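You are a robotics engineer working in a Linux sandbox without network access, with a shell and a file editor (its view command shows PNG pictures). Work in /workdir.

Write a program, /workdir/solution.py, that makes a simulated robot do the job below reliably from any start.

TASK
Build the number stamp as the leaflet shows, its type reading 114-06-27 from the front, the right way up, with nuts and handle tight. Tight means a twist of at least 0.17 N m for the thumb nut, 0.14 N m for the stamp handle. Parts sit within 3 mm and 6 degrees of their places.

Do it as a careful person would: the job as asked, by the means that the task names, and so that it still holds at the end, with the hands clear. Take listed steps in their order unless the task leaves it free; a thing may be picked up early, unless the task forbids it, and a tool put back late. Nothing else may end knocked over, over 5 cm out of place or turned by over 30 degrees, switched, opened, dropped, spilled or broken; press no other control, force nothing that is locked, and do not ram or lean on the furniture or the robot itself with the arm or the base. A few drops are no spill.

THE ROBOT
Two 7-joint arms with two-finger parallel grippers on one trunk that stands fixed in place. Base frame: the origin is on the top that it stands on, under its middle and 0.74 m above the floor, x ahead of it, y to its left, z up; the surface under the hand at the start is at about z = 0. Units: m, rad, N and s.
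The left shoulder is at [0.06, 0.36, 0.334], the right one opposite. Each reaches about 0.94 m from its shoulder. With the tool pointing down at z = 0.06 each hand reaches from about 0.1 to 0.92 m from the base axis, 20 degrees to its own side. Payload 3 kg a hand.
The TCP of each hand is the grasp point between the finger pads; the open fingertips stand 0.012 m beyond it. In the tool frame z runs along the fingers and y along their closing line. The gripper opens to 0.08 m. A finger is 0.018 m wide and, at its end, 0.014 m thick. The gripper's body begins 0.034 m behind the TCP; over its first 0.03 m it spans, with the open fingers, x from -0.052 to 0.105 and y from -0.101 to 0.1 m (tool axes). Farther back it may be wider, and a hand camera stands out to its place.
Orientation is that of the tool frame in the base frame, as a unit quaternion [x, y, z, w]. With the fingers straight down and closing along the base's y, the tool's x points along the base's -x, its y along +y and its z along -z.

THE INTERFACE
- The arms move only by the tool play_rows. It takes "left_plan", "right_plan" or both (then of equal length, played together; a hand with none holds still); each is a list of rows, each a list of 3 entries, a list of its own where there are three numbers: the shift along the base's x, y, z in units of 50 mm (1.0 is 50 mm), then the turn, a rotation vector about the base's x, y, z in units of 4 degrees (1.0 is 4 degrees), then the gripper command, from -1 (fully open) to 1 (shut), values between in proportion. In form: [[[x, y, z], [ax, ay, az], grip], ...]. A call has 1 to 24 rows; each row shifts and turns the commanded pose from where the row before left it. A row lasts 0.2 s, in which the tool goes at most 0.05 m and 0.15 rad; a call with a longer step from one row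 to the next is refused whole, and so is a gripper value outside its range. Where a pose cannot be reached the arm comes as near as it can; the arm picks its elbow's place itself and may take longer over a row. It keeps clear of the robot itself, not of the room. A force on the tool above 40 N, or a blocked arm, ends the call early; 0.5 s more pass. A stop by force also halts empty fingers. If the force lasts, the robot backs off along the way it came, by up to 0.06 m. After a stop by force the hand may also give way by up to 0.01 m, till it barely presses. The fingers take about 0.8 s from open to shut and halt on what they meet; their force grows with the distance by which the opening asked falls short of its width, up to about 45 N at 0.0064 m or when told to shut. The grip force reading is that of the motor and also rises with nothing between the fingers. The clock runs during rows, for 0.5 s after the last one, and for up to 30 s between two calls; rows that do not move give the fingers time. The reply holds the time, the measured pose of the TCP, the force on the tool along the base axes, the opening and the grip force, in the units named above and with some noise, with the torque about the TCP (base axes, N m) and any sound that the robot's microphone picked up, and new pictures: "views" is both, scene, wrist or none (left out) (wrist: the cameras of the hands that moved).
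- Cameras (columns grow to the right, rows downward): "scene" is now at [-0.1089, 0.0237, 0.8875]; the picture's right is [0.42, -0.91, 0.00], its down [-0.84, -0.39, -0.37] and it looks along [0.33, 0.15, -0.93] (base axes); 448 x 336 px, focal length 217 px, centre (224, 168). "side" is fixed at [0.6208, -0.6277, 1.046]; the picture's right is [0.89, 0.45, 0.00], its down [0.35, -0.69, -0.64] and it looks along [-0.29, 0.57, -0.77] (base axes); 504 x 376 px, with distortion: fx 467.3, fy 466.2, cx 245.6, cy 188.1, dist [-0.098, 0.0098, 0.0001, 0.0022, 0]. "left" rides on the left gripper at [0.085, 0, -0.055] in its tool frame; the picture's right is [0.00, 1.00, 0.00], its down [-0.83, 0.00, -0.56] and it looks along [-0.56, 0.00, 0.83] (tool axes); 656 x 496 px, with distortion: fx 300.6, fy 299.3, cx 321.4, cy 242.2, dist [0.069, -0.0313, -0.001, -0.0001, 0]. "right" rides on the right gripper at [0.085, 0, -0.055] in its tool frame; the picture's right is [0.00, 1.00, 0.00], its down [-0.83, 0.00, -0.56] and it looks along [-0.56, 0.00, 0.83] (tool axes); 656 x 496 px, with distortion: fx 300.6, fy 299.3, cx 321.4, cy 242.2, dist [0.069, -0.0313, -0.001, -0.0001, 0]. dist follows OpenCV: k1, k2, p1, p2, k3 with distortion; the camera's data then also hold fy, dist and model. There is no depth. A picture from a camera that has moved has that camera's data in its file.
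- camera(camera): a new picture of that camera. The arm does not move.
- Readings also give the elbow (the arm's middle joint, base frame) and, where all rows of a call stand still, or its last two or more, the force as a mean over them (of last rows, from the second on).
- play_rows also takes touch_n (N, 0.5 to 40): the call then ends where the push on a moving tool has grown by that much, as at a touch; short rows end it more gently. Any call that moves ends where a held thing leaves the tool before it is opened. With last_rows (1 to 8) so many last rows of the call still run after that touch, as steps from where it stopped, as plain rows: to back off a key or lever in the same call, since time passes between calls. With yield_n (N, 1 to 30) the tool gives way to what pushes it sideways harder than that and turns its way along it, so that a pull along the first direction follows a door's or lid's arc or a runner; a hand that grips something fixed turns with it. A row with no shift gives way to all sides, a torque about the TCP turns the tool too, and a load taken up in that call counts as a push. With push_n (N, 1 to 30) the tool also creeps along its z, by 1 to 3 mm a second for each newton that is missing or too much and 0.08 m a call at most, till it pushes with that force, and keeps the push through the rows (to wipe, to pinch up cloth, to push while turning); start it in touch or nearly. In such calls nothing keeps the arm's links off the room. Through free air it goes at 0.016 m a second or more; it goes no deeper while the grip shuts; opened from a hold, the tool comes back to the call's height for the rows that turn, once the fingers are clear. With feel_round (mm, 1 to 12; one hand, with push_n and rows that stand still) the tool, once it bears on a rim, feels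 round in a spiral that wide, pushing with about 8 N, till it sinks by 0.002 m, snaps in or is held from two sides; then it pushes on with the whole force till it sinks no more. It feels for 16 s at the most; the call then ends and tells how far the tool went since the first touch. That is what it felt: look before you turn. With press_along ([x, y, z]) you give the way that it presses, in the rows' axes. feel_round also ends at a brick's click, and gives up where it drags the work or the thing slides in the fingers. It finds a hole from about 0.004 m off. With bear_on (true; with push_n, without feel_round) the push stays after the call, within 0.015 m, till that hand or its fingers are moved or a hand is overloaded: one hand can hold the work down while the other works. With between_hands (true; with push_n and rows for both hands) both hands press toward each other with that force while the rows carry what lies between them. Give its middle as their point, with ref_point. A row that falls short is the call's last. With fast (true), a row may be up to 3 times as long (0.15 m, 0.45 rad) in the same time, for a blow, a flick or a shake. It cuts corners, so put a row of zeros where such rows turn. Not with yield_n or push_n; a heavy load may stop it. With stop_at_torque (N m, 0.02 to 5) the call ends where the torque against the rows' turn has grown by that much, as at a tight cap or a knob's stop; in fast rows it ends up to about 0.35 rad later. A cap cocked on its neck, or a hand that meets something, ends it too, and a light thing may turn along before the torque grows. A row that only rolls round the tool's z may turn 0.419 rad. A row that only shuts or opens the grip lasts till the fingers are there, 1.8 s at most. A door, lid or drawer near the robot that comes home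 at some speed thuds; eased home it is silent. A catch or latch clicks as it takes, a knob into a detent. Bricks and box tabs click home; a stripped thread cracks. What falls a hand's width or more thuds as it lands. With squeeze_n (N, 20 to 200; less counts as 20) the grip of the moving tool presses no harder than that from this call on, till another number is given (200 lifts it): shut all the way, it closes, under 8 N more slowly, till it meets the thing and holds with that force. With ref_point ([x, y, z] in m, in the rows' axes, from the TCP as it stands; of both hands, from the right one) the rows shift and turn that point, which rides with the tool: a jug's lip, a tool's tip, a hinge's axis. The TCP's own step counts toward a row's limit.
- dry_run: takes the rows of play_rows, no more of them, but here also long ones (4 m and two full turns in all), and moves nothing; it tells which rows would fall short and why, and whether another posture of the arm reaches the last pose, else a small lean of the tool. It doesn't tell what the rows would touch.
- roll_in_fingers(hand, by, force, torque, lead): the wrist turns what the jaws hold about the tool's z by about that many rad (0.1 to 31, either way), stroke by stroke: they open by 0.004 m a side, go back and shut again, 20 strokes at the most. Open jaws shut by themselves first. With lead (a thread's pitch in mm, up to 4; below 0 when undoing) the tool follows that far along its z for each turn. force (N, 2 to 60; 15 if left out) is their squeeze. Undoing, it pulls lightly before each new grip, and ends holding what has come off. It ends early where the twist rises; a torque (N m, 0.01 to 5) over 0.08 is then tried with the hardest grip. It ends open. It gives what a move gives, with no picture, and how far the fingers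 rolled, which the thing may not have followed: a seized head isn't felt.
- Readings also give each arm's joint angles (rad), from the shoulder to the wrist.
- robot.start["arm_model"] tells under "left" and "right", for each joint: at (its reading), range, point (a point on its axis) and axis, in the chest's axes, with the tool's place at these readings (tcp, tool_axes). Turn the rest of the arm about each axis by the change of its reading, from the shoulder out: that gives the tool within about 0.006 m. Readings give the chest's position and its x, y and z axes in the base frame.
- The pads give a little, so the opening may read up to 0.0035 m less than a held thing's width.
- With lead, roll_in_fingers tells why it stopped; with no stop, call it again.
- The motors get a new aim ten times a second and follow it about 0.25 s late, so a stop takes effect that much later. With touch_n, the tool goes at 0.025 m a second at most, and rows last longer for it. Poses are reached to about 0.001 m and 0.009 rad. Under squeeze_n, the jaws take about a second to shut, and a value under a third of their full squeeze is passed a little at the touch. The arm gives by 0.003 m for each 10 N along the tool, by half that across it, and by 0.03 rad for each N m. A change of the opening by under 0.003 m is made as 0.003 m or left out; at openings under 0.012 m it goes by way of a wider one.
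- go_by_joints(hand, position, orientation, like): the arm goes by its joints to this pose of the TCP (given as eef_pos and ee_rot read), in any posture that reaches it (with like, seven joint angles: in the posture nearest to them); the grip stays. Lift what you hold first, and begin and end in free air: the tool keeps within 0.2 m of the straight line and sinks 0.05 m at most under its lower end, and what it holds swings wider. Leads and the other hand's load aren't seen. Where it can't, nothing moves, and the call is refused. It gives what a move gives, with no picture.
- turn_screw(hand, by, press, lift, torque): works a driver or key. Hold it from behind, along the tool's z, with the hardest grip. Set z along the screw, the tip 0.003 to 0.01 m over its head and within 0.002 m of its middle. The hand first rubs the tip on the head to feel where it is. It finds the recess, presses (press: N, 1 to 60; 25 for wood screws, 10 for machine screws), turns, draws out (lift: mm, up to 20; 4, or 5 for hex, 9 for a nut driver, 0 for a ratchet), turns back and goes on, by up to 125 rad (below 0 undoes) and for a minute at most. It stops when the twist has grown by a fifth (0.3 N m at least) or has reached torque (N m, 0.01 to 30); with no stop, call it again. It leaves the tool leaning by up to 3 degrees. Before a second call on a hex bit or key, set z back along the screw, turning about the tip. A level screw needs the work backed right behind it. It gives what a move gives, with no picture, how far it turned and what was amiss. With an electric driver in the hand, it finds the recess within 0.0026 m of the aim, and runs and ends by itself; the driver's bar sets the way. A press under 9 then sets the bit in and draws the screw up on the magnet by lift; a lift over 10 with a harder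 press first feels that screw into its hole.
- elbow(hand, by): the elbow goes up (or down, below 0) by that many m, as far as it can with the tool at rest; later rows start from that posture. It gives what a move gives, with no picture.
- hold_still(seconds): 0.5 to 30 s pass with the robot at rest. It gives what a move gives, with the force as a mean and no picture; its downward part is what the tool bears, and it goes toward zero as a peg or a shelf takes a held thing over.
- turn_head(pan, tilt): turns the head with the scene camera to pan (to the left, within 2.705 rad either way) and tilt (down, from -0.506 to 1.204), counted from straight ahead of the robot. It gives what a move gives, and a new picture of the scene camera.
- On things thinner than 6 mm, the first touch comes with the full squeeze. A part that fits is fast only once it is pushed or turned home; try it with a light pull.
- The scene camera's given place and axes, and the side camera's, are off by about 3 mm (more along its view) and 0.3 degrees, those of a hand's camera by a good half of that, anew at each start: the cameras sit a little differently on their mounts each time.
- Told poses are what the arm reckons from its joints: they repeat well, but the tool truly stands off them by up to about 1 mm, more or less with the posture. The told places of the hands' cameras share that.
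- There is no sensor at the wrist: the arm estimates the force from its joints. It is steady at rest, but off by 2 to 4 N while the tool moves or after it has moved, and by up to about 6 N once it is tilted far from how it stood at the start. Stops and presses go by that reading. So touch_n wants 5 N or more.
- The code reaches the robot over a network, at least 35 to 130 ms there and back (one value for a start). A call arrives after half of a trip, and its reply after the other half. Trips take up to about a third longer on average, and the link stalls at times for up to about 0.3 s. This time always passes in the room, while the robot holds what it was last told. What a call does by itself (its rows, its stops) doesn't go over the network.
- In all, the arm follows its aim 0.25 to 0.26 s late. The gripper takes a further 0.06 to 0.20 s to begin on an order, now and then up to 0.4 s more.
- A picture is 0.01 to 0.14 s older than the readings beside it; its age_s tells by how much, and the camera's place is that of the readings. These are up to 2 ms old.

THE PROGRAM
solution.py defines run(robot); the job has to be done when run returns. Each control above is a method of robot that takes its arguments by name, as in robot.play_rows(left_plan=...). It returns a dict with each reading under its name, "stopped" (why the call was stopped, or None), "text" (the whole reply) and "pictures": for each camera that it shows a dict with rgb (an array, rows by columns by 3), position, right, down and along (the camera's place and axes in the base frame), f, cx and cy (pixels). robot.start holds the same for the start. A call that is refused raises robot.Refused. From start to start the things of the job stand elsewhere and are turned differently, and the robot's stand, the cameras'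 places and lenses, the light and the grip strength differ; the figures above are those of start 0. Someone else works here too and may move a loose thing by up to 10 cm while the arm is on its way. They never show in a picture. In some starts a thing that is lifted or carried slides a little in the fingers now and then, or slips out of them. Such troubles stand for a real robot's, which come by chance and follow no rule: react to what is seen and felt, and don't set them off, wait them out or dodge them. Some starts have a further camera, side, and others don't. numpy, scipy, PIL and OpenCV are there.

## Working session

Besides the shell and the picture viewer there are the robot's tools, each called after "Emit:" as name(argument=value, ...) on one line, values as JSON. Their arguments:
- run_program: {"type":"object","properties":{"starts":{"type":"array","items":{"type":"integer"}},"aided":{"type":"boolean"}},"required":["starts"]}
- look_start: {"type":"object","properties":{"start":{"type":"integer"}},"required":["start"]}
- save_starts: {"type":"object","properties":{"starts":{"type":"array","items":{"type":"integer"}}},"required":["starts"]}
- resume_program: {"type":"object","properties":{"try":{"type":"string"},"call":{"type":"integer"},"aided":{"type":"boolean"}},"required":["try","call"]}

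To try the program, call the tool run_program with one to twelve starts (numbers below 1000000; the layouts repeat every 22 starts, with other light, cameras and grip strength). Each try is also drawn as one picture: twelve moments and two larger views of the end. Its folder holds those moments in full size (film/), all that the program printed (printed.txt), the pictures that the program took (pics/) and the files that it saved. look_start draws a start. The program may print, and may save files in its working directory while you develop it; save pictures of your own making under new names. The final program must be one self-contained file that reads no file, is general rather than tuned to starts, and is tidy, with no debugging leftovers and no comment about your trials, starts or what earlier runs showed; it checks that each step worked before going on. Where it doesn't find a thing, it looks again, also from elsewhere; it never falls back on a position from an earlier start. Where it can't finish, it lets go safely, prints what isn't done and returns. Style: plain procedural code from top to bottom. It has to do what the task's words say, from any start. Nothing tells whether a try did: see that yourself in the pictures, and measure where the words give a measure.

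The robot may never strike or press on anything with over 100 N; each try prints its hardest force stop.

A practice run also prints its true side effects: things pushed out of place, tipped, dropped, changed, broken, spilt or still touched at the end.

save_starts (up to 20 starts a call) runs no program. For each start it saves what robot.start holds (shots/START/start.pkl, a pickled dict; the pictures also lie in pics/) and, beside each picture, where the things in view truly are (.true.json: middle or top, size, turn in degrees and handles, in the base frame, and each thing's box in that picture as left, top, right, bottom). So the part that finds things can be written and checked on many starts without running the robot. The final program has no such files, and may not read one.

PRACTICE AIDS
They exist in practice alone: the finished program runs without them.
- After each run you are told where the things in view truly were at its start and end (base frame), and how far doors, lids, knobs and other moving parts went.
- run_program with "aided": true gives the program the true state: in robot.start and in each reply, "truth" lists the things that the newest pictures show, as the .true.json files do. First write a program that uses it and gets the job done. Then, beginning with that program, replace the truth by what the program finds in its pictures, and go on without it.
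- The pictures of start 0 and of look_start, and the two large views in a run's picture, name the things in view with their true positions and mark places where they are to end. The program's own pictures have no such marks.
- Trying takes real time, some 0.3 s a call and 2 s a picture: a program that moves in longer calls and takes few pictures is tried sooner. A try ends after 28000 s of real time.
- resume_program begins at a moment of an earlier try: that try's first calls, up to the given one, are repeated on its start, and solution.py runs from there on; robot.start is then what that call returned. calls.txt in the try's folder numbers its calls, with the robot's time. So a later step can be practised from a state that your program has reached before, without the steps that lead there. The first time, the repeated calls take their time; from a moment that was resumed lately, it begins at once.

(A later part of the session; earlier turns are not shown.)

```bash
cd /workdir/dev; cat p7_do.py p4_parts.py
```

```text
# ---------------------------------------------------------------- looking round

SURVEY = {"left": [(230, 480, 400), (380, 300, 430), (380, 60, 430), (200, 150, 400)],
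          "right": [(230, -480, 400), (380, -300, 430), (200, -170, 400)]}
CONVINCING = {"type": 0.7, "nut": 1.1, "handle": 2.0, "frame": 1.0, "cover": 0.8}  # scores that only the part itself gets
THINGS = ("leaflet", "jig", "rack", "frame", "rest", "cover", "handle", "nut 1", "nut 2")


def looking_at(x, y, distance, yaw=0.0, slant=0.0):
    """The tool's pose that points its camera at a place on the bench."""
    return place(x, y, 0, yaw) @ spin(1, -slant) @ place(z=distance) @ spin(1, 0.598) @ DOWN @ place(-85, 0, 55)


def clear_the_way():
    for hand in OTHER:
        T = tool_pose(hand)
        glide(hand, raised(T, max(0, 345 - T[2, 3])))
        glide(hand, place(min(0, 480 - T[0, 3])) @ tool_pose(hand))
    for hand in sorted(OTHER, key=lambda h: tool_pose(h)[1, 3] * MIRROR[h]):
        park(hand)


def calibrate(hand):
    views = []
    for width in (16, 46, 80):
        set_jaws(hand, width)
        views.append(look(hand))
    state["mount"][hand], met = camera_mount(views)
    state["calibrated"].add(hand)
    trace("mount", hand, state["mount"][hand][:3, 3], met)


def view_from(hand, T):
    """A list with the view from a pose of the tool, empty if the hand can't get there."""
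    if not go_to(hand, T):
        return []
    if hand not in state["calibrated"]:
        calibrate(hand)
    if opening(hand) < 75:
        set_jaws(hand, 80)
    return [look(hand)]


def wide_views():
    hands = sorted(SURVEY, key=lambda hand: bool(state["parked"][hand]))
    return [view for hand in hands for point in SURVEY[hand] for view in view_from(hand, looking_at(*point))]


def close_views(point, count=3):
    """Views down on a place from near by and from different sides, with whichever hand gets there."""
    x, y = np.clip(point[:2], (130, -640), (480, 640))
    hands = sorted(OTHER, key=lambda h: y * MIRROR[h] + 150 * bool(state["parked"][h]))
    views = []
    for (distance, slant), hand, yaw in itertools.product(((225, 0.42), (300, 0.7), (340, 0.25)), hands, (0, 120, -120, 60, -60, 180)):
        if len(views) < count:
            views += view_from(hand, looking_at(x, y, distance, np.radians(yaw), slant))
    return views


def middle_of(name, T):
    return carry(T, extent(name)[0])


def note(name, T):
    """Keeps a thing's pose; the fronts of the jig and the rack are the sides that face the robot."""
    state["places"][name] = T @ spin(2, np.pi * (name in ("jig", "rack") and T[1, 0] > 0))
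    state["missing"].pop(name, None)


def lose(name):
    state["missing"][name] = state["places"].pop(name)


def read_rack(views):
    """Notes the type that stand in the rack's pockets, with their signs."""
    for k, pocket in enumerate(POCKETS):
        name = f"type {k}"
        if name not in state["taken"]:
            T, _ = fit(name, views, state["places"]["rack"] @ pocket, (3, 3, 0, 0, 0, 0), (2, 2, 0, 0, 0, 0.03))
            sign, match, T = read_label(views, T)
            trace("type", k, sign, round(match, 2))
            if match > 0.55:
                note(name, T)
                state["signs"][name] = sign
            elif name in state["places"]:
                lose(name)


def survey():
    """Finds the things on the bench. What doesn't show at first is looked for from elsewhere."""
    views = wide_views()
    state["bench"] = bench_region(views)
    for name in THINGS:
        T = find(name, views, state["bench"])
        if T is not None:
            note(name, T)
    for name in ("jig", "rack", "frame", "cover", "handle", "nut 1", "nut 2"):
        if name not in state["places"] and not locate(name):
            return name
    read_rack(close_views(state["places"]["rack"][:3, 3], 2) or views)
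    return None


def search_places(name):
    """Sets of views, each with the region that it covers: round where a part was last, then everywhere."""
    if name in state["missing"]:
        last = middle_of(name, state["missing"][name])
        yield close_views(last), region_about(last, 170)
    yield wide_views(), state["bench"]
    for point in itertools.product((400, 230), (0, 280, -280, 540, -540)):
        yield close_views(point, 2), region_about(point, 190)


def inspect(name, T):
    """Looks closely where a part seems to be. Gives how sure it is to be there, 1 being just enough, and its pose."""
    point = middle_of(name, T)
    views = close_views(point, 4)
    if not views:
        return 0.0, T
    found = hunt(name, views, region_about(point, extent(name)[1].max() + 15))[:2]
    found += [(score - 0.04, P @ OVERTURNED) for score, P in found if name == "cover" and P[2, 3] > 4]
    fits = [(score, *polish(name, views, P)) for score, P in found if score >= found[0][0] - 0.2]
    score, T, met = max(fits, key=lambda fitted: fitted[0] + fitted[2])
    misses = sum(norm(middle_of(name, T) - miss) < 15 for miss in state["misses"])
    trace("inspect", name, [v["n"] for v in views], score, float(met), middle_of(name, T), np.degrees(lean_of(T)), misses, "TRUE", true_near(name, T))
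    return score / CONVINCING[kind(name)] * min(met / 0.6, 1) * 0.8 ** misses, T


def locate(name):
    """Looks for a thing till it is found. Tells whether it was."""
    best, best_pose = 0.0, None
    for stage, (views, region) in enumerate(search_places(name)):
        if name in ("jig", "rack") or kind(name) == "type" and name not in state["taken"]:
            holder = "jig" if name == "jig" else "rack"
            T = find(holder, views, region)
            if T is not None:
                note(holder, T)
                read_rack(views * (holder == "rack"))
            if name in state["places"]:
                return True
        found = hunt(name, views, region)[:3] if views and kind(name) in CONVINCING else []
        trace("hunt", name, stage, [v["n"] for v in views], [(round(score, 2), middle_of(name, T).round()) for score, T in found])
        for score, T in found:
            if best < 1.3 and score > 0.5 * CONVINCING[kind(name)]:
                best, best_pose = max((best, best_pose), inspect(name, T), key=lambda found: found[0])
        if best > (1.3, 1.0, 0.85)[min(stage, 2)]:
            note(name, best_pose)
            return True
    return False


# ---------------------------------------------------------------- the parts

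STUD, PITCH = 100.0, 18.0
LONG, SCREWED = ("frame", "cover"), ("nut", "handle")
OVERTURNED = place(z=6) @ spin(0, np.pi)  # the cover's plate in the same place, with its stud on the other side
FINGER_EDGES = [((9.1, 1.5, 8.75), (9.3, 8.0, 8.7)), ((8.66, 9.35, 7.0), (8.72, 9.33, -7.5)),
                ((-7.45, 1.5, -6.45), (-7.68, 7.0, -6.48)), ((7.86, 7.94, -6.22), (-6.14, 7.92, -6.23)),
                ((8.61, 14.38, 6.5), (8.68, 14.42, -5.5)), ((-9.4, 9.87, -9.6), (-10.11, 15.45, -19.28)),
                ((8.98, 17.26, -8.75), (9.73, 21.93, -16.93))]
BULB = [(8.6, 16), (11.9, 20), (14.3, 24.5), (14.75, 29), (14.4, 33), (12.5, 35.5), (10.6, 36)]


def turned(x, profile, count):
    """Rings (x, radius, z, normal) of the round surface that a smooth profile of (radius, z) sweeps."""
    curve = CubicSpline(np.arange(len(profile)), profile)
    along = np.linspace(0, len(profile) - 1, count)
    return np.c_[np.full(count, x), curve(along), curve(along, 1)[:, ::-1] * [1, -1]]


def silhouette(rings, eye):
    """The points, with directions, where the sight from an eye grazes a round surface."""
    x, radius, z, outward, upward = rings.T
    bearing, far = np.arctan2(eye[1], eye[0] - x), np.hypot(eye[1], eye[0] - x)
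    cosine = (radius - upward * (eye[2] - z) / np.maximum(outward, 1e-6)) / np.maximum(far, 1e-6)
    found = []
    for s in (1, -1):
        a = bearing + s * np.arccos(np.clip(cosine, -1, 1))
        points = np.c_[x + radius * np.cos(a), radius * np.sin(a), z]
        ways = np.cross(eye - points, np.c_[outward * np.cos(a), outward * np.sin(a), upward])
        found.append(np.c_[points, ways / norm(ways, axis=1, keepdims=True)][np.abs(cosine) < 1])
    return np.vstack(found)


def drums(*steps):
    """Boxes that together fill round bodies, each given as x, radius, z0, z1."""
    return np.concatenate([place(x) @ spin(2, np.arange(6) * np.pi / 6) @ boxes((-0.966 * r, 0.966 * r, -0.26 * r, 0.26 * r, z0, z1))
                           for x, r, z0, z1 in steps])


def outline(spans, edges, skin=(), **paint):
    """A part's boxes, its sharp edges, its round surfaces, and the boxes that show, by colour and all together."""
    paint = {colour: boxes(*spans) if solids is None else solids for colour, solids in paint.items()}
    return {"solids": boxes(*spans), "edges": np.vstack(edges), "skin": np.vstack([np.zeros((0, 5)), *skin]), "paint": paint,
            "screens": np.concatenate(list(paint.values()))}


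def jig_shape():
    spans = [(-129.5, 129.5, -34, 34, 0, 13.8), (-118.5, 118.5, 16.9, 20.2, 0, 23.7), (-152, 152, -11.5, 11.5, 0, 4)]
    edges = [rectangle(-129.3, 129.3, -33.9, 33.9, 13.8, 4), rectangle(-129.5, 129.5, -34, 34, 0, 6)]
    for s in (1, -1):
        spans += [(s * 10.6, s * 118.5, -20.2, -16.9, 0, 23.7), (s * 115, s * 118.5, -20.2, 20.2, 0, 23.7),
                  (s * 88, s * 115, -16.9, 16.9, 0, 16.8), (s * 137, s * 147, -5, 5, 0, 7)]
        edges += [line((s * 88.1, -16.9, 16.8), (s * 88.1, 16.9, 16.8)), line((s * 152, -11.5, 3), (s * 152, 11.5, 3))]
        edges += [line((s * 130, y, 3), (s * 152, y, 3)) for y in (-11.5, 11.5)]
        for x, y in ((118.5, 20.2), (115, 16.9)):
            edges += [line((0, y, 23.6), (s * x, y, 23.6), 4), line((s * 10.6, -y, 23.6), (s * x, -y, 23.6), 4),
                      line((s * x, -y, 23.6), (s * x, y, 23.6), 2)]
    return outline(spans, edges, slate=None)


def frame_shape():
    spans = [(-114, 114, -16, 16, 0, 14.8), (-9, 9, -30, -16, 0, 6)]
    edges = [rectangle(-114, 114, -16, 16, 14.7), rectangle(-114, 114, -16, 16, 0, 5), rectangle(-9, 9, -30, -15, 5.8, 2),
             rectangle(-9, 9, -30, -16, 0, 2)]
    edges += [rectangle(k * PITCH - x, k * PITCH + x, -y, y, z) for k in range(-4, 5) for x, y, z in ((7.5, 10.5, 14.7), (7.4, 7.2, 0))]
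    skin, yellow, grey = [], spans[:1], []
    for x in (-STUD, STUD):
        spans += [(x - 7.3, x + 7.3, -7.3, 7.3, 0, 33.2), (x - 3, x + 3, -3, 3, 0, 46)]
        yellow.append((x - 5.3, x + 5.3, -5.3, 5.3, 1, 33.2))
        grey.append((x - 2.2, x + 2.2, -2.2, 2.2, 1, 45))
        edges += [ring(x, 33.2, 7.2, 16), ring(x, 46, 2.1, 8)]
        skin += [turned(x, [(7.3, 17), (7.3, 32)], 7), turned(x, [(3, 35), (3, 44)], 6)]
    return outline(spans, edges, skin, yellow=boxes(*yellow), red=boxes(spans[1]), grey=boxes(*grey))


def type_shape():
    edges = [rectangle(-6.1, 6.1, -8.75, 8.75, 36, 1.2), rectangle(-7, 7, -10, 10, 4.9, 1.5), rectangle(-5, 5, -6, 6, 0, 2)]
    edges += [line((x, y, 5), (x, y, 35), 2.5) for x in (-6.9, 6.9) for y in (-9.9, 9.9)]
    return outline([(-7, 7, -10, 10, 0, 36)], edges, beech=boxes((-7, 7, -10, 10, 4.9, 36)), red=boxes((-5, 5, -6, 6, 0, 5)),
                   grey=boxes((-6, 6, -8.7, 8.7, 35, 36.1), (-6, 6, -10.1, -9, 19, 35)))


def cover_shape():
    edges = [rectangle(-114, 114, -15, 15, 5.5), rectangle(-114, 114, -15, 15, 0.5, 6), ring(0, 8.4, 6.4, 32),
             ring(-STUD, 5.5, 3.5, 16), ring(STUD, 5.5, 3.5, 16)]
    return outline([(-114, 114, -15, 15, 0, 5.5), (-6.5, 6.5, -6.5, 6.5, 0, 8.4), (-3, 3, -3, 3, 0, 15)], edges,
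                   clear=boxes((-114, 114, -15, 15, 0.5, 5.5)))


def nut_shape():
    edges = [ring(0, 15, 10.6, 48), ring(0, 15, 3, 24), ring(0, 4.3, 11, 32), ring(0, 0, 8, 32), ring(0, 0, 3, 24)]
    return outline([(-11.5, 11.5, -11.5, 11.5, 4, 15), (-8, 8, -8, 8, 0, 4)], edges,
                   [turned(0, [(11.4, 5), (11.4, 14)], 6), turned(0, [(8, 1), (8, 3)], 2)], grey=drums((0, 10.8, 4.3, 15), (0, 8, 0, 4.3)))


def handle_shape():
    return outline([(-9, 9, -9, 9, 0, 18), (-15, 15, -15, 15, 18, 36)], [ring(0, 0, 9, 32)],
                   [turned(0, BULB, 60), turned(0, [(9, 1), (9, 9)], 6)],
                   red=drums((0, 8.5, 0, 20), (0, 11.5, 20, 35), (0, 14, 24.5, 33)))


def leaflet_shape():
    board = place(y=-96.5) @ spin(0, -0.47) @ boxes((-210, 210, 0, 5, 0, 297))
    part = outline([(-210, 210, -96, 97, 0, 3), (-210, 210, -20, 97, 0, 150)], [line((-210, -96.5, 2), (210, -96.5, 2), 6)]
                   + [line((x, -96.5, 2), (x, 38, 265), 6) for x in (-210, 210)], grey=board)
    return {**part, "solids": np.concatenate([part["solids"], board])}


SHAPES = {
    "jig": jig_shape(), "frame": frame_shape(), "type": type_shape(), "cover": cover_shape(), "nut": nut_shape(),
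    "handle": handle_shape(), "leaflet": leaflet_shape(),
    "rack": outline([(-90, 90, -80, 80, 0, 16)], [rectangle(-90, 90, -80, 80, 16, 5), rectangle(-90, 90, -80, 80, 0, 8)], oak=None),
    "rest": outline([(-66, -54, -23, 23, 0, 12), (54, 66, -23, 23, 0, 12), (-54, 54, -5, 5, 0, 4)],
                    [rectangle(-66, -54, -23, 23, 12), rectangle(54, 66, -23, 23, 12), rectangle(-54, 54, -5, 5, 4)], oak=None),
}


def kind(name):
    return name.split()[0]


def shape(name):
    return SHAPES[kind(name)]


def edges_facing(name, eye):
    """The edges that a part shows to an eye, which is given in the part's axes."""
    edges = np.vstack([shape(name)["edges"], silhouette(shape(name)["skin"], eye)])
    if name == "handle" and norm(eye[:2]) < 0.3 * abs(eye[2] - 29):
        edges = np.vstack([edges, ring(0, 29, 14.75, 48)])
    edges = edges[~covered(edges[:, :3], eye, shape(name)["screens"])]
    if name == "cover" and eye[2] < 0:
        edges = np.vstack([edges, ring(0, 5.5, 6.4, 32), ring(-STUD, 0.5, 3.5, 16), ring(STUD, 0.5, 3.5, 16)])
    return edges


def edges_in_sight(name):
    """Gives the function that lists which of a part's edges a view shows when the part has a pose."""
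    def edges_of(view, T):
        edges = edges_facing(name, carry(inv(T), view["eye"][:3, 3]))
        edges = edges[is_free(view, project(view, carry(T, edges[:, :3])))]
        others = [P @ shape(other)["screens"] for other, P in {**state["places"], **view["held"]}.items()
                  if other != name and other != "cover" and norm(P[:3, 3] - T[:3, 3]) < 330]
        return edges[~covered(carry(T, edges[:, :3]), view["eye"][:3, 3], np.concatenate([boxes()] + others))]
    return edges_of


def play_about(T, pivot, sizes):
    """Steps of these sizes along and about a pivot pose's axes, written in the axes of the part at T."""
    local = inv(T) @ pivot
    shifts = np.c_[local[:3, :3].T, np.zeros((3, 3))]
    turns = np.c_[np.cross(local[:3, 3], local[:3, :3].T), local[:3, :3].T]
    return (np.vstack([shifts, turns]) * np.array(sizes)[:, None])[np.nonzero(sizes)]


def fit(name, views, T, wide, fine, pivot=None):
    """Fits a part to views: a search over the wide play, then a refinement within the fine one."""
    edges_of = edges_in_sight(name)
    if pivot is None:
        pivot = place(*T[:3, 3], yaw_of(T))
    if any(wide):
        T = search(views, T, edges_of, play_about(T, pivot, wide))
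    return refine(views, T, edges_of, play_about(T, pivot, fine))


def finger_edges(view, _):
    half = [0, view["gap"] / 2, 0]
    return np.vstack([line(np.add(a, half) * [1, s, 1], np.add(b, half) * [1, s, 1], 1.2)
                      for s in (1, -1) for a, b in FINGER_EDGES])


def camera_mount(views):
    """How the camera sits on its mount, found from where its own fingers show, and how well they fit."""
    bare = [{**view, "eye": CAMERA, "free": np.ones_like(view["free"])} for view in views]
    T = search(bare, np.eye(4), finger_edges, np.diag([4.5, 4.5, 5.5, 0, 0, 0])[:3])
    T, met = refine(bare, T, finger_edges, np.diag([2, 2, 2, 0.003, 0.003, 0.003]))
    return inv(T), met
```

```bash
cd /workdir/dev; cat p5_find.py p5b_hunt.py
```

```text
# ---------------------------------------------------------------- finding things

BENCH = (-110.0, 720.0, -820.0, 820.0)
LOOKS = {  # height of the face that shows; its colour and spread; its patch; the plain patch round it; the play
    "leaflet": (8, (0.45, 0.25, 0.14), (0.3, 0.08, 0.08), (-205, 205, -94, -70), (-225, 225, -120, -70), (12, 12, 0, 0, 0, 0.05)),
    "jig": (14, (-0.4, 0.25, 0.26), (0.4, 0.1, 0.1), (-128, 128, -33, 33), (-140, 140, -45, 45), (7, 7, 0, 0, 0, 0.05)),
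    "rack": (16, (0.0, 0.48, -0.07), (0.5, 0.13, 0.15), (-88, 88, -78, 78), (-102, 102, -92, 92), (8, 8, 0, 0, 0, 0.07)),
    "frame": (12, (0.05, 0.44, -0.6), (0.9, 0.25, 0.3), (-113, 113, -15, 15), (-124, 124, -26, 26), (8, 7, 0, 0, 0, 0.05)),
    "rest": (8, (0.2, 0.4, -0.03), (0.4, 0.13, 0.13), (-66, 66, -23, 23), (-78, 78, -33, 33), (8, 6, 0, 0, 0, 0.07)),
    "handle": (30, (-0.2, 1.05, 0.16), (0.7, 0.35, 0.2), (-10, 10, -10, 10), (-22, 22, -22, 22), (8, 8, 0, 0, 0, 0)),
    "cover": (8, (0.14, 0.07, 0.14), (0.25, 0.07, 0.05), (-112, 112, -13, 13), (-124, 124, -27, 27), (12, 7, 0, 0, 0, 0.06)),
    "nut": (15, (0.4, 0.24, 0.2), (0.45, 0.08, 0.08), (-9, 9, -9, 9), (-17, 17, -17, 17), (5, 5, 0, 0, 0, 0)),
    "type": (41, (0.55, 0.28, 0.14), (0.35, 0.1, 0.09), (-5, 5, -8, 8), (-11, 11, -14, 14), (3, 3, 0, 0, 0, 0.2)),
}
LIES_ON = {"cover": ("jig", "rest", "nut", "frame", "rack"), "rest": ("cover",), "jig": ("frame", "cover"), "frame": ("jig",),
           "type": ("jig", "frame", "rack")}
POCKETS = [place(x, y, 5) for y in (-56, 0, 56) for x in (-69, -23, 23, 69)]
STROKES = {  # the middle lines of the signs on the labels
    "-": [(-3.2, 0), (3.2, 0)],
    "0": [(0, 6.7), (2.3, 5.5), (3, 1.4), (2.3, -2.7), (0, -3.8), (-2.3, -2.7), (-3, 1.4), (-2.3, 5.5), (0, 6.7)],
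    "1": [(-3, 4.5), (0.3, 6.7), (0.3, -3.7), (-3.2, -3.7), (3.4, -3.7)],
    "2": [(-3, 4.5), (-1.6, 6.4), (1.2, 6.5), (2.9, 4.8), (2.4, 2.5), (-2.2, -1.7), (-3.2, -3.7), (3.3, -3.7)],
    "3": [(-3, 4.8), (-1.5, 6.5), (1.3, 6.5), (2.8, 4.8), (2, 2.5), (-0.5, 1.6), (2.4, 0.6), (3.1, -1.7), (1.5, -3.7),
          (-1.5, -3.7), (-3.2, -1.9)],
    "4": [(2, -3.9), (2, 6.6), (1.2, 6.6), (-3.7, -1.3), (3.8, -1.3)],
    "5": [(2.8, 6.5), (-2.4, 6.5), (-2.7, 1.9), (0.5, 2.7), (2.8, 1.3), (3.1, -1.4), (1.3, -3.7), (-1.5, -3.7), (-3.1, -2.2)],
    "6": [(2.8, 5.2), (1, 6.7), (-1.6, 6), (-3, 2.5), (-2.7, -2), (0, -3.8), (2.6, -2.6), (3, 0.3), (1, 2.5), (-2.8, 1)],
    "7": [(-3.3, 6.5), (3.2, 6.5), (0.3, 1.5), (-1, -3.8)],
    "8": [(0, 1.7), (2.3, 2.8), (2.7, 5.2), (0, 6.8), (-2.7, 5.2), (-2.3, 2.8), (2.6, 0.4), (3, -2.2), (0, -3.9), (-3, -2.2),
          (-2.6, 0.4), (0, 1.7)],
    "9": [(-2.8, -2.4), (-1, -3.9), (1.6, -3.2), (3, 0.3), (2.7, 4.8), (0, 6.6), (-2.6, 5.4), (-3, 2.5), (-1, 0.3), (2.8, 1.8)],
}


def tints(view):
    """Each pixel's brightness, redness and blueness, counted from the green of the bench."""
    if "tints" not in view:
        image = view["image"]
        red, green, blue = np.moveaxis(image, 2, 0)
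        bench = image[(green > 1.12 * red) & (green > 1.1 * blue) & (view["free"] > 0)]
        bench = np.median(bench, axis=0) if len(bench) > 2000 else np.array([92, 120, 94])
        red, green, blue = np.moveaxis(np.log((image + 8) / (bench + 8)), 2, 0)
        view["tints"] = np.stack([(red + green + blue) / 3, red - green, blue - green], 2).astype(np.float32)
    return view["tints"]


def likeness(views, points, name):
    """How much each point has a part's colour, as a mean over the views that see it."""
    colour, spread = LOOKS[kind(name)][1:3]
    total, count = np.zeros(points.shape[:-1]), np.zeros(points.shape[:-1])
    for view in views:
        pixels = project(view, points)
        seen = is_free(view, pixels)
        total += seen * np.exp(-0.5 * (((sample(tints(view), pixels) - colour) / spread) ** 2).sum(-1))
        count += seen
    return total / np.maximum(count, 1)


def open_ground(name, corner, cell, size):
    """A map of the cells that belong neither to the robot nor to a thing that the part can't lie on."""
    ground = np.ones(size, np.uint8)
    for ball in [MAST[0], *foot_balls("left"), *foot_balls("right")]:
        cv2.circle(ground, np.int32((ball[:2] - corner)[::-1] / cell), int((ball[3] + 10) / cell), 0, -1)
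    for other, P in state["places"].items():
        if other != name and kind(other) not in LIES_ON.get(kind(name), ()):
            solids = boxes((-230, 230, -96, 300, 0, 1)) if other == "leaflet" else shape(other)["solids"]
            for outline_points in corners(P @ solids):
                cv2.fillConvexPoly(ground, cv2.convexHull(np.int32(np.rint((outline_points[:, 1::-1] - corner[::-1]) / cell))), 0)
    return cv2.erode(ground, np.ones((3, 3), np.uint8))


def patches(name, views, region, count, height=None):
    """The level poses within a region at which a part's colour fills its outline best, with their scores."""
    z, _, _, inner, outer, _ = LOOKS[kind(name)]
    cell = 3.0 if inner[1] > 50 else 1.5
    x, y = np.meshgrid(np.arange(*region[:2], cell), np.arange(*region[2:], cell), indexing="ij")
    alike = likeness(views, np.stack([x, y, 0 * x + (height or z)], 2), name).astype(np.float32)
    alike *= open_ground(name, np.array(region[::2]), cell, x.shape)
    half = int(np.hypot(outer[0], outer[2]) / cell) + 1
    u, v = np.mgrid[-half:half + 1, -half:half + 1] * cell
    yaws = {"nut": [0], "handle": [0], "type": np.radians(np.arange(-180, 0, 15))}.get(kind(name), np.radians(np.arange(-180, 0, 4)))
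    scores = []
    for yaw in yaws:
        a, b = u * np.cos(yaw) + v * np.sin(yaw), v * np.cos(yaw) - u * np.sin(yaw)
        within, about = ((a >= x0) & (a <= x1) & (b >= y0) & (b <= y1) for x0, x1, y0, y1 in (inner, outer))
        if name == "rest":
            within &= (np.abs(a) > 54) | (np.abs(b) < 5)
        kernel = within / within.sum() - (about & ~within) / (about & ~within).sum()
        scores.append(cv2.filter2D(alike, -1, kernel, borderType=cv2.BORDER_CONSTANT))
    best, turn = np.max(scores, axis=0), np.argmax(scores, axis=0)
    found = []
    while len(found) < count and best.max() > 0.1:
        i = np.unravel_index(best.argmax(), best.shape)
        found.append((float(best[i]), place(x[i], y[i], 0, yaws[turn[i]])))
        best[np.hypot(x - x[i], y - y[i]) < max(15, inner[1] / 4)] = -1
    return found


def bench_region(views):
    """The limits in x and y of the green top that the robot stands on."""
    xs, ys = np.arange(*BENCH[:2], 10), np.arange(*BENCH[2:], 10)
    x, y = np.meshgrid(xs, ys, indexing="ij")
    green = np.zeros(x.shape, bool)
    for view in views:
        pixels = project(view, np.stack([x, y, 0 * x], 2))
        green |= is_free(view, pixels) & (np.abs(sample(tints(view), pixels)[..., 1:]).max(2) < 0.1)
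    rows, columns = xs[green.mean(1) > 0.2], ys[green.mean(0) > 0.3]
    return (rows[0], rows[-1], columns[0], columns[-1]) if len(rows) and len(columns) else BENCH


def region_about(point, reach):
    x0, x1, y0, y1 = state["bench"]
    x, y = np.clip(point[:2], (x0, y0), (x1, y1))
    return max(x - reach, x0), min(x + reach, x1), max(y - reach, y0), min(y + reach, y1)


def tab_shows(views, T):
    """How red the place is where the frame's tab would be if the frame had this pose."""
    return likeness(views, carry(T, [[(x, -y, 5) for x in (-5, 0, 5) for y in (20, 23, 26)]]), "handle").mean()


def tab_in_front(views, T):
    """The frame's pose, turned end for end if its tab shows at the back."""
    return max(T, T @ spin(2, np.pi), key=lambda P: tab_shows(views, P))


def settle(name, views, T):
    """Fits a part from a rough level pose, trying the ways in which it may lie."""
    wide = np.array(LOOKS[kind(name)][5])
    if name == "cover":
        T, _ = fit(name, views, raised(T, 4), wide, (3, 3, 6, 0, 0.05, 0.02))
        tries = [(place(*T[:2, 3], z, yaw_of(T)) @ spin(0, roll)) for z, roll in
                 ((0, 0), (12, 0), (7, 0.3), (7, -0.3), (10, 0.6), (10, -0.6))]
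        fits = [fit(name, views, P, (6, 4, 0, 0, 0.06, 0.015), (3, 3, 3, 0.1, 0.03, 0.02)) for P in tries]
        T, met = max(fits, key=lambda found: found[1] - 0.08 * abs(found[0][2, 1]))
        level = place(*T[:2, 3], 12 * (T[2, 3] > 7), yaw_of(T))
        flat, flat_met = fit(name, views, level, (3, 2, 0, 0, 0, 0.01), (2, 2, 0, 0, 0, 0.01))
        return (flat, flat_met) if flat_met > met - 0.12 else (T, met)
    return fit(name, views, tab_in_front(views, T) if name == "frame" else T, wide, wide / 2)


def find(name, views, region):
    """The best fitting pose of a part within a region, or None."""
    spots = patches(name, views, region, {"nut": 12, "handle": 4, "rest": 6}.get(kind(name), 3))
    fits = [(*settle(name, views, T), score) for score, T in spots]
    T, met, score = max(fits, key=lambda found: found[1] + found[2], default=(None, 0, 0))
    trace("find", name, [(f[0][:3, 3].round(), round(f[1], 2), round(f[2], 2)) for f in fits])
    return T if met > 0.45 else None


def ink(picture):
    """A picture's lightness and its redness, in which yellow and wood have no share."""
    return np.stack([picture[..., 1], picture @ np.float32([1, -2, 1])], 2)


def sign_picture(sign, blur):
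    """How a sign shows on its label, at four pixels to the mm. Digits have a red bar under them."""
    picture = np.ones((69, 45, 3), np.float32)
    cv2.polylines(picture, [np.int32(np.rint(np.array(STROKES[sign]) * [4, -4] + [22, 34]))], False, (0.2, 0.2, 0.2), 8)
    if sign != "-":
        picture[58:65, 2:43] = 0.8, 0.35, 0.35
    return ink(cv2.GaussianBlur(picture, (0, 0), blur)[2:-2, 2:-2])


def read_label(views, T, play=1.25):
    """The sign on the type at a pose, how well it matches, and the pose in which it stands the right way up."""
    x, y = np.meshgrid(np.arange(-5 - play, 5.1 + play, 0.25), np.arange(8 + play, -8.1 - play, -0.25))
    points = carry(T, np.stack([x, y, 0 * x + 36], 2))
    scores = {(sign, turn): [] for sign in STROKES for turn in (0, 2)}
    seen = [(cv2.contourArea(np.float32(pixels[[0, 0, -1, -1], [0, -1, -1, 0]])), view, pixels)
            for view in views for pixels in [project(view, points)] if is_free(view, pixels).all()]
    for area, view, pixels in sorted(seen, key=lambda sight: -sight[0])[:3]:
        label = ink(sample(view["image"], pixels, cv2.INTER_CUBIC))
        for (sign, turn), matches in scores.items():
            picture = sign_picture(sign, 1 + 60 / np.sqrt(area + 20))
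            matches.append(cv2.matchTemplate(np.rot90(label, turn).copy(), picture, cv2.TM_CCOEFF_NORMED).max())
    sign, turn = max(scores, key=lambda key: sum(scores[key]))
    return sign, np.mean(scores[sign, turn] or [0]), T @ spin(2, (sign != "-") * turn * np.pi / 2)


# ---------------------------------------------------------------- finding a part that may lie in any way

COLOURS = {  # tints, their spread, the weight of a patch that has them and of one that lacks them
    "beech": ((0.1, 0.44, -0.13), (0.8, 0.1, 0.12), 1, 0.6), "oak": ((0.0, 0.5, -0.07), (0.7, 0.11, 0.13), 1, 0.6),
    "red": ((-0.4, 1.1, 0.14), (0.9, 0.33, 0.2), 3, 1), "yellow": ((0, 0.47, -0.7), (1, 0.22, 0.3), 1, 0.2),
    "grey": ((0.35, 0.26, 0.16), (0.5, 0.08, 0.08), 1.5, 0.25), "slate": ((-0.4, 0.22, 0.24), (0.35, 0.1, 0.1), 1, 0.2),
    "clear": ((0.14, 0.07, 0.14), (0.25, 0.07, 0.05), 1, 0.1),
}
SIDES = np.array([spin(0, k * np.pi / 2) for k in range(4)] + [spin(1, np.pi / 2), spin(1, -np.pi / 2)])
BEARINGS = np.array([spin(2, 2.4 * k) @ spin(1, np.arccos(1 - (k + 0.5) / 150)) for k in range(300)])
FOOT_PLATES = np.concatenate([place(x, y) @ drums((0, 90, 0, 30)) for hand in OTHER for x, y, _, _ in foot_balls(hand)])
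KNURL = np.vstack([line((x, y, 5), (x, y, 14), 2) for x, y in ring(0, 0, 11.3, 24)[:, :2]])
FACE_POINTS, EDGE_POINTS = 56, 32
ROUNDS = (  # the pictures' blur, the poses kept, the poses tried near each of those, and how far from it
    (2.5, 400, 20, 4), (2.5, 200, 20, 3), (2, 120, 30, 2), (1.5, 80, 30, 1.5), (1, 60, 30, 1), (1, 50, 30, 0.6), (1, 50, 1, 0))


def extent(name):
    """A part's middle and its half sizes."""
    points = corners(shape(name)["solids"]).reshape(-1, 3)
    return (points.max(0) + points.min(0)) / 2, np.ptp(points, axis=0) / 2


@functools.cache
def aspects(name):
    """What a part shows toward each bearing: points on its faces, on its edges and just along those; colours; area."""
    middle, half = extent(name)
    hues = np.concatenate([[k] * len(solids) for k, solids in enumerate(shape(name)["paint"].values())])
    scatter = np.random.default_rng(0).uniform(-1, 1, (2500, 3)) * [1, 1, 0] * norm(half)
    found = []
    for bearing in BEARINGS:
        eye, aims = middle + 250 * bearing[:3, 2], middle + carry(bearing, scatter)
        shares = entries(eye[None], aims, shape(name)["screens"])
        hits = np.flatnonzero(shares.min(0) < np.inf)
        picked = np.resize(hits, FACE_POINTS)
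        faces = eye + shares.min(0)[picked, None] * (aims[picked] - eye)
        edges = edges_facing(name, eye)
        if name == "nut":
            edges = np.vstack([edges, KNURL[KNURL[:, :2] @ bearing[:2, 2] > 6.5]])
        edges = edges[np.linspace(0, len(edges) - 1, EDGE_POINTS).astype(int)]
        points = np.vstack([faces, edges[:, :3], edges[:, :3] + edges[:, 3:]]) - middle
        found.append((points, hues[shares.argmin(0)[picked]], len(hits)))
    points, hues, areas = map(np.array, zip(*found))
    return points, hues, areas / areas.mean()


def aspect(name, poses, ways):
    """What a part shows, with its middle at each of these poses, toward a direction in the base's axes."""
    points, hues, areas = aspects(kind(name))
    k = ((ways[..., None, :] @ poses[:, :3, :3])[:, 0] @ BEARINGS[:, :3, 2].T).argmax(1)
    return points[k] @ np.swapaxes(poses[:, :3, :3], 1, 2) + poses[:, None, :3, 3], hues[k], areas[k]


def alike(view, colour):
    tint, spread = COLOURS[colour][:2]
    return np.exp(-0.5 * (((tints(view) - tint) / spread) ** 2).sum(-1))


def shadow(view, solids):
    """A mask of the pixels in which these boxes show, with a margin."""
    mask = np.zeros(view["free"].shape, np.uint8)
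    for points in corners(solids):
        pixels = project(view, np.linspace(points, points[:, None], 5).reshape(-1, 3))
        if pixels.max() > -9000:
            cv2.fillConvexPoly(mask, cv2.convexHull(np.int32(np.rint(pixels[pixels.max(1) > -9000]))), 1)
    return cv2.dilate(mask, np.ones((7, 7), np.uint8))


def evidence(name, view):
    """Pictures of what speaks for each of a part's colours beyond the things known, and of how the edges run."""
    known = shadow(view, FOOT_PLATES)
    for other, P in state["places"].items():
        if other == "leaflet" or kind(other) == "type":
            known = np.maximum(known, shadow(view, P @ shape(other)["solids"]))
            continue
        for colour, solids in shape(other)["paint"].items():
            known = np.maximum(known, shadow(view, P @ solids) * alike(view, colour) ** 0.25)
    maps = []
    for colour in shape(name)["paint"]:
        match, (gain, loss) = alike(view, colour), COLOURS[colour][2:]
        maps.append(gain * match * (1 - known) - loss * (1 - match) ** 3)
    dx, dy = (cv2.Sobel(2 * np.sqrt(view["image"] + 10), -1, *order) for order in ((1, 0), (0, 1)))
    run = ((dy - 1j * dx) ** 2).sum(2)
    run /= np.abs(run) + 12
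    return np.float32(np.stack([*maps, run.real, run.imag], 2) * view["free"][..., None])


def height_map(region):
    """Gives the function that tells how high the known things reach at points within a region."""
    corner = np.array(region[2::-2]) - 150
    top = np.zeros((int(region[1] - region[0]) + 300, int(region[3] - region[2]) + 300), np.uint8)
    solids = np.concatenate([boxes()] + [P @ shape(other)["solids"] for other, P in state["places"].items()])
    for points in sorted(corners(solids), key=lambda points: points[:, 2].max()):
        cv2.fillConvexPoly(top, cv2.convexHull(np.int32(np.rint(points[:, 1::-1] - corner))), min(points[:, 2].max(), 250))
    return lambda points: sample(top, points[..., 1::-1] - corner, cv2.INTER_NEAREST)


def agreement(name, views, maps, poses, top):
    """How well each pose of a part's middle agrees with the views' colours and edges, and rests on something."""
    under = aspect(name, poses, np.array([0.0, 0, -1]))[0][:, :-EDGE_POINTS]
    total = -0.08 * (np.clip(-under[..., 2].min(1) - 0.5, 0, 20) + np.clip((under[..., 2] - top(under)).min(1) - 1.5, 0, 5))
    if name == "cover":
        total -= 0.15 * np.clip(top(under) - under[..., 2] - 3, 0, 8).mean(1) + 0.5 * np.maximum(0.85 - poses[:, 2, 2], 0)
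    for view, picture in zip(views, maps):
        points, hues, areas = aspect(name, poses, view["eye"][:3, 3] - poses[:, :3, 3])
        pixels, onward = np.split(project(view, points), [-EDGE_POINTS], 1)
        bare = (points[..., 2] + 2.5 > top(points))[:, :-EDGE_POINTS, None]
        faces, edges = np.split(sample(picture, pixels, cv2.INTER_NEAREST) * bare, [FACE_POINTS], 1)
        run = ((onward - pixels[:, FACE_POINTS:]) @ [1, 1j]) ** 2
        along = (edges[..., -2] * run.real + edges[..., -1] * run.imag) / (np.abs(run) + 0.05)
        total += (np.take_along_axis(faces, hues[..., None], 2).mean((1, 2)) * areas ** 0.5 + 2 * along.mean(1)) / len(views)
    return total


def proposals(name, views, maps, top, region, chance, count=16000):
    """Poses of a part's middle, turned by chance, that put one of its colours where the views show it."""
    spots = np.stack(np.mgrid[region[0]:region[1]:3, region[2]:region[3]:3, 3:40:7], 3)
    spots = spots.reshape(len(spots), -1, 3).astype(float)
    spots[..., 2] += top(spots)
    votes, seen = 0, 1
    for view, picture in zip(views, maps):
        pixels = project(view, spots)
        votes, seen = votes + np.sqrt(np.maximum(sample(picture, pixels)[..., :-2], 0)), seen + is_free(view, pixels)
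    odds = (votes / seen[..., None]).ravel() ** 6 + 1e-12
    spot, hue = np.divmod(chance.choice(len(odds), count, p=odds / odds.sum()), votes.shape[-1])
    poses = spin(2, chance.uniform(0, 2 * np.pi, count)) @ SIDES[chance.integers(0, {"cover": 1, "frame": 4}.get(name, 6), count)]
    poses[::3] = poses[::3] @ nudge(chance.normal(0, 0.5, (len(poses[::3]), 6)))
    points, hues, _ = aspect(name, poses, np.array([0.0, 0, 1]))
    anchors = points[np.arange(count), ((hues == hue[:, None]) + chance.uniform(0, 1, hues.shape)).argmax(1)]
    poses[:, :3, 3] += spots.reshape(-1, 3)[spot] - anchors
    return poses


def hunt(name, views, region):
    """The poses within a region, in any attitude, that agree best with the views: the best first, with their scores."""
    chance, (middle, half), top = np.random.default_rng(0), extent(name), height_map(region)
    sharp = [evidence(name, view) for view in views]
    poses = proposals(name, views, [cv2.GaussianBlur(picture, (0, 0), 2) for picture in sharp], top, region, chance)[:, None]
    for blur, keep, brood, spread in ROUNDS:
        weights = np.float32([1] * len(shape(name)["paint"]) + [blur ** 0.7] * 2)
        maps = [cv2.GaussianBlur(picture, (0, 0), blur) * weights for picture in sharp]
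        scores = agreement(name, views, maps, poses.reshape(-1, 4, 4), top).reshape(len(poses), -1)
        order = np.argsort(-scores.max(1))[:5 * keep]
        poses, scores = poses[order, scores[order].argmax(1)], scores[order].max(1)
        crowd = np.tril(norm(poses[:, None, :3, 3] - poses[:, :3, 3], axis=2) < 15, -1).sum(1)
        poses, scores = poses[crowd < keep / 3][:keep], scores[crowd < keep / 3][:keep]
        steps = chance.normal(0, spread, (len(poses), brood, 6)) * np.linspace(0, 1, brood)[:, None] ** 0.5
        poses = poses[:, None] @ nudge(steps * np.r_[np.maximum(half / 30, 1), 1.5 / np.sqrt(half @ half - half ** 2)])
    found = []
    for score, P in zip(scores, poses[:, 0]):
        if all((np.abs(carry(inv(T), P[:3, 3]) - middle) > np.maximum(1.6 * half, 24)).any() for _, T in found):
            found.append((float(score), P @ place(*-middle)))
    return found


def polish(name, views, T):
    """Refines a pose in all directions. A part that is nearly level, or nearly on the bench, is taken to be so."""
    middle, half = extent(name)
    play = np.r_[2, 2, 2, 2 / np.sqrt(half @ half - half ** 2)]
    rolls, slides = spin(0, np.linspace(-0.4, 0.4, 5)), [place(x) for x in range(-24, 25, 4)]
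    for steps, wide in [(rolls, (0, 5, 5, 0.1, 0, 0)), (slides, (0,) * 6)] * 2 * (name in LONG):
        T, _ = max((fit(name, views, P @ place(z=-7), wide, play, P) for P in T @ place(z=7) @ steps), key=lambda found: found[1])
        T = tab_in_front(views, T) if name == "frame" else T
    T, _ = fit(name, views, T, (0,) * 6, play, T @ place(*middle))
    excess = (lean_of(T) + np.pi / 4) % (np.pi / 2) - np.pi / 4
    if abs(excess) < 0.25 and (kind(name) == "nut" or norm(T[2, :2] * half[:2]) < 2.2):
        axis = np.cross(T[:3, 2] + 1e-9, [0, 0, 1])
        T = T @ place(*middle) @ nudge(np.r_[0, 0, 0, excess * axis @ T[:3, :3] / norm(axis)]) @ place(*-middle)
    gap = lowest(T @ shape(name)["screens"])
    return fit(name, views, raised(T, -gap * (gap < 3)), (0,) * 6, (2, 2, 0, 0, 0, play[3:].min()), place(*carry(T, middle)))
```

```bash
cd /workdir; sed -n 1,400p /tmp/tr.txt | cut -c1-190 | grep -n "=====\|screwed\|checked\|contact\|seated\|not sighted\|RESULT" | head -80; cat dev/x16.py; cat /tmp/c.py
```

```text
9:[99 839] ===== nut 1 None relay 90->12 right 3.22 [0.44 -0.1 0.89 -5.37 -0.04 -1. -0.09 0.52 0.9 0. -0.44 15.63] 39 39 [88.07 217.24 10.66]
14:[138 908] ===== nut 1 None direct right 3.64 [1. -0. -0. 0. -0. -1. 0. 0. -0. 0. -1. 14.5] 39 39 [397.57 -139.69 0.]
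18:[159 933] contact [-0. 0.1 20.8] lean 0.1 Fz 4.5 Mz -0.01 op 21.9 g 26.6 | [0.245, 0.299, 0.07] 53.0 0 []
20:[532 1163] checked the twist at the wrist rose to the torque asked for [-0.3 0.1 15.8] lean 0.1 Fz -0.1 Mz 0.15 op 34.8 g 0.0 | [0.245, 0.299, 0.064] -103.0 0 []
21:[535 1165] screwed nut 1 True 0.43 0.9 True
22:[535 1165] ===== nut 2 None direct right 0.34 [-1. 0. 0. 0. 0. 1. 0. 0. -0. 0. -1. 14.5] 39 39 [365.77 5.09 0.]
26:[556 1188] contact [0.5 -0.3 20.5] lean 0.2 Fz 1.1 Mz -0.05 op 22.4 g 26.7 | [0.245, 0.099, 0.07] -121.0 0 []
28:[643 1318] checked the twist at the wrist rose to the torque asked for [0. -0.1 14.6] lean 0.0 Fz 1.0 Mz 0.27 op 35.9 g 0.1 | [0.246, 0.099, 0.064] 95.0 0 []
29:[646 1320] screwed nut 2 True 0.99 0.87 True
30:[646 1320] ===== handle None direct right 2.52 [0.5 -0.87 -0. 0. -0.87 -0.5 0. 0. -0. 0. -1. 28.] 46 46 [260.92 -213.3 0.]
34:[669 1349] contact [-0.2 -0.5 29.8] lean 0.2 Fz -0.2 Mz 0.05 op 28.4 g 26.6 | [0.246, 0.199, 0.079] -98.0 0 []
35:[681 1364] screwed handle False 2.3 0.35 False
38:[705 1422] ===== handle None relay 78->75 right 3.19 [0.03 0.62 -0.79 0. -0.02 0.79 0.62 0. 1. 0. 0.03 28.] 46 46 [72.84 156.81 8.65]
43:[746 1516] ===== handle None relay 76->0 right 0.88 [0.5 0.11 0.86 0. 0.06 -0.99 0.1 0. 0.87 0. -0.5 28.] 46 46 [400.16 -124.54 8.18]
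48:[781 1573] ===== handle None direct right 0.51 [-0.5 -0.87 0. 0. -0.87 0.5 0. 0. -0. 0. -1. 28.] 46 46 [398.43 -141.36 0.]
50:[790 1586] ===== handle None direct right 0.5 [0.17 -0.98 -0. 0. -0.98 -0.17 0. 0. -0. 0. -1. 28.] 46 46 [398.32 -141.47 0.]
54:[811 1606] contact [0.5 -0.2 30.3] lean 0.3 Fz 0.1 Mz 0.02 op 28.4 g 26.7 | [0.246, 0.2, 0.08] -133.0 0 []
61:[891 1696] checked None [-1.8 -0.2 28.4] lean 0.1 Fz -0.9 Mz 0.08 op 44.0 g 0.1 | [0.243, 0.199, 0.069] -125.0 0 []
62:[894 1698] screwed handle False 4.81 0.32 False
97:[1140 1915] checked None [-0.5 -0.7 28.5] lean 0.2 Fz -0.4 Mz 0.08 op 44.0 g 0.2 | [0.245, 0.199, 0.069] -111.0 0 []
98:[1143 1917] screwed handle False 6.44 0.46 True
142:[1452 2174] checked None [-0.8 -0.8 28.6] lean 0.2 Fz -0.8 Mz -0.17 op 42.7 g 0.0 | [0.246, 0.198, 0.069] 5.0 0 []
143:[1455 2177] screwed handle False 8.64 0.36 False
200:[1855 2508] checked None [-1.2 0.2 28.4] lean 0.1 Fz -0.3 Mz 0.13 op 44.0 g 0.0 | [0.244, 0.2, 0.069] -48.0 0 []
201:[1858 2510] screwed handle False 2.96 0.33 False
205:[1898 2577] ===== handle None relay 19->0 right 0.73 [-0.79 0.54 -0.29 0. 0.51 0.84 0.19 0. 0.34 0. -0.94 28.] 46 46 [235.02 203.74 50.49]
210:[1933 2636] ===== handle None direct right 0.56 [0.17 -0.98 -0. 0. -0.98 -0.17 0. 0. -0. 0. -1. 28.] 46 46 [391.94 -145.46 0.]
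214:[1954 2660] contact [0. -0.6 30.9] lean 0.2 Fz -0.5 Mz 0.19 op 28.1 g 27.2 | [0.246, 0.199, 0.08] -54.0 0 []
215:[1966 2673] screwed handle False 1.76 0.46 True
218:[1990 2722] ===== handle None relay 76->75 left 5.85 [-0.31 0.04 0.95 -9.5 0.01 1. -0.04 0.38 -0.95 0. -0.31 8.09] 34 34 [171.54 220.77 8.06]
223:[2035 2825] ===== handle None relay 74->0 right 0.86 [-0.5 0. -0.87 0. 0. 1. 0. 0. 0.87 0. -0.5 28.] 46 46 [400.4 -120.55 7.91]
227:[2071 2884] ===== handle None direct right 0.6 [-0.77 -0.64 0. 0. -0.64 0.77 0. 0. -0. 0. -1. 28.] 46 46 [400.05 -140.25 0.]
229:[2081 2900] ===== handle None direct right 0.52 [0.5 0.87 -0. 0. 0.87 -0.5 -0. 0. -0. 0. -1. 28.] 46 46 [400.06 -140.24 0.]
235:[2103 2928] ===== handle None direct right 0.64 [-0.5 0.87 0. 0. 0.87 0.5 -0. 0. -0. 0. -1. 28.] 46 46 [399.82 -139.68 0.]
241:[2127 2965] ===== handle None direct right 0.63 [-0.5 -0.87 0. 0. -0.87 0.5 0. 0. -0. 0. -1. 28.] 46 46 [400.01 -139.19 0.]
245:[2149 2988] contact [0.2 -0.4 31.5] lean 0.2 Fz -0.1 Mz 0.18 op 28.1 g 27.0 | [0.246, 0.199, 0.08] -99.0 0 []
252:[2229 3088] checked None [-0.2 0.3 28.3] lean 0.4 Fz -0.8 Mz 0.19 op 44.0 g 0.2 | [0.245, 0.199, 0.069] -38.0 0 []
253:[2232 3090] screwed handle False 7.77 0.44 False
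305:[2597 3395] checked None [-0.7 0.3 29.2] lean 0.3 Fz 0.2 Mz 0.05 op 42.7 g 0.1 | [0.245, 0.2, 0.069] -116.0 0 []
306:[2600 3397] screwed handle False -3.18 0.51 True
312:[2643 3452] checked None [0.4 -0.4 29.] lean 0.3 Fz 1.0 Mz -0.13 op 43.7 g 0.0 | [0.246, 0.198, 0.069] 89.0 0 []
313:[2646 3454] screwed handle False 6.02 0.49 True
355:[2941 3703] checked None [-0.6 -0.5 29.1] lean 0.2 Fz 1.1 Mz 0.17 op 42.7 g 0.1 | [0.243, 0.2, 0.069] -19.0 0 []
356:[2944 3705] screwed handle False 3.55 0.28 False
360:[2985 3774] ===== handle None relay 34->0 right 0.71 [-0.94 0.01 -0.34 0. 0.01 1. 0. 0. 0.34 0. -0.94 28.] 46 46 [229.02 208.74 53.8]
365:[3024 3838] ===== handle None relay 77->0 right 1.1 [-0.01 1. -0.02 0.03 0.5 0.02 0.87 -1.73 0.87 0. -0.5 29.] 46 46 [387.77 -132.94 8.05]
370:[3062 3898] ===== handle None direct right 1.0 [0.94 0.34 -0. 0. 0.34 -0.94 -0. 0. -0. 0. -1. 28.] 46 46 [401.06 -139.06 0.]
374:[3083 3926] contact [0.4 -0.8 30.7] lean 0.3 Fz 0.1 Mz 0.0 op 28.4 g 26.7 | [0.246, 0.199, 0.08] -151.0 0 []
375:[3093 3937] screwed handle False -0.32 0.46 False
382:[3151 4036] ===== handle None relay 101->75 right 1.73 [0.24 -0.09 -0.97 1.93 -0.02 -1. 0.09 -0.18 -0.97 0. -0.24 28.48] 46 46 [400.03 188.46 19.72]
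385:[3162 4079] ===== handle None relay 101->75 right 1.43 [0.17 0.09 -0.98 0. -0.02 1. 0.09 0. 0.98 0. 0.17 28.] 46 46 [400.11 188.76 19.72]
386:[3165 4114] not sighted handle 0.31 249

def build():
    old = pickle.load(open('/workdir/runs/052_start155/state_cover.pkl', 'rb'))
    state.update({k: old[k] for k in ('places', 'signs', 'built', 'taken', 'bench')})
    del state['places']['nut 1']
    state['missing']['nut 1'] = place(400, -140); state['taken'].add('nut 1')
    state['parked'] = {'left': True, 'right': False}
    for name, x in (("nut 1", -STUD), ("nut 2", STUD)):
        if not deliver(name, "frame", round_seats(x, 45), 3, screw_home, plumb=True):
            return name
    if not deliver("handle", "frame", round_seats(0, 47.5), 3, screw_home, plumb=True):
        return "handle"
import sys,cv2,numpy as np,glob
P=sys.argv[1]; out=sys.argv[2]; cols=int(sys.argv[3])
ims=[]
for n in sys.argv[4:]:
    f=glob.glob(f'{P}/{n}_*.png')[0]
    im=cv2.imread(f)[90:420,160:490]; im=cv2.resize(im,(300,300),interpolation=cv2.INTER_AREA)
    cv2.putText(im,f.split('/')[-1][:-4],(4,16),0,0.55,(0,255,255),2); ims.append(im)
while len(ims)%cols: ims.append(ims[0]*0)
cv2.imwrite(out,np.vstack([np.hstack(ims[i:i+cols]) for i in range(0,len(ims),cols)]))
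```

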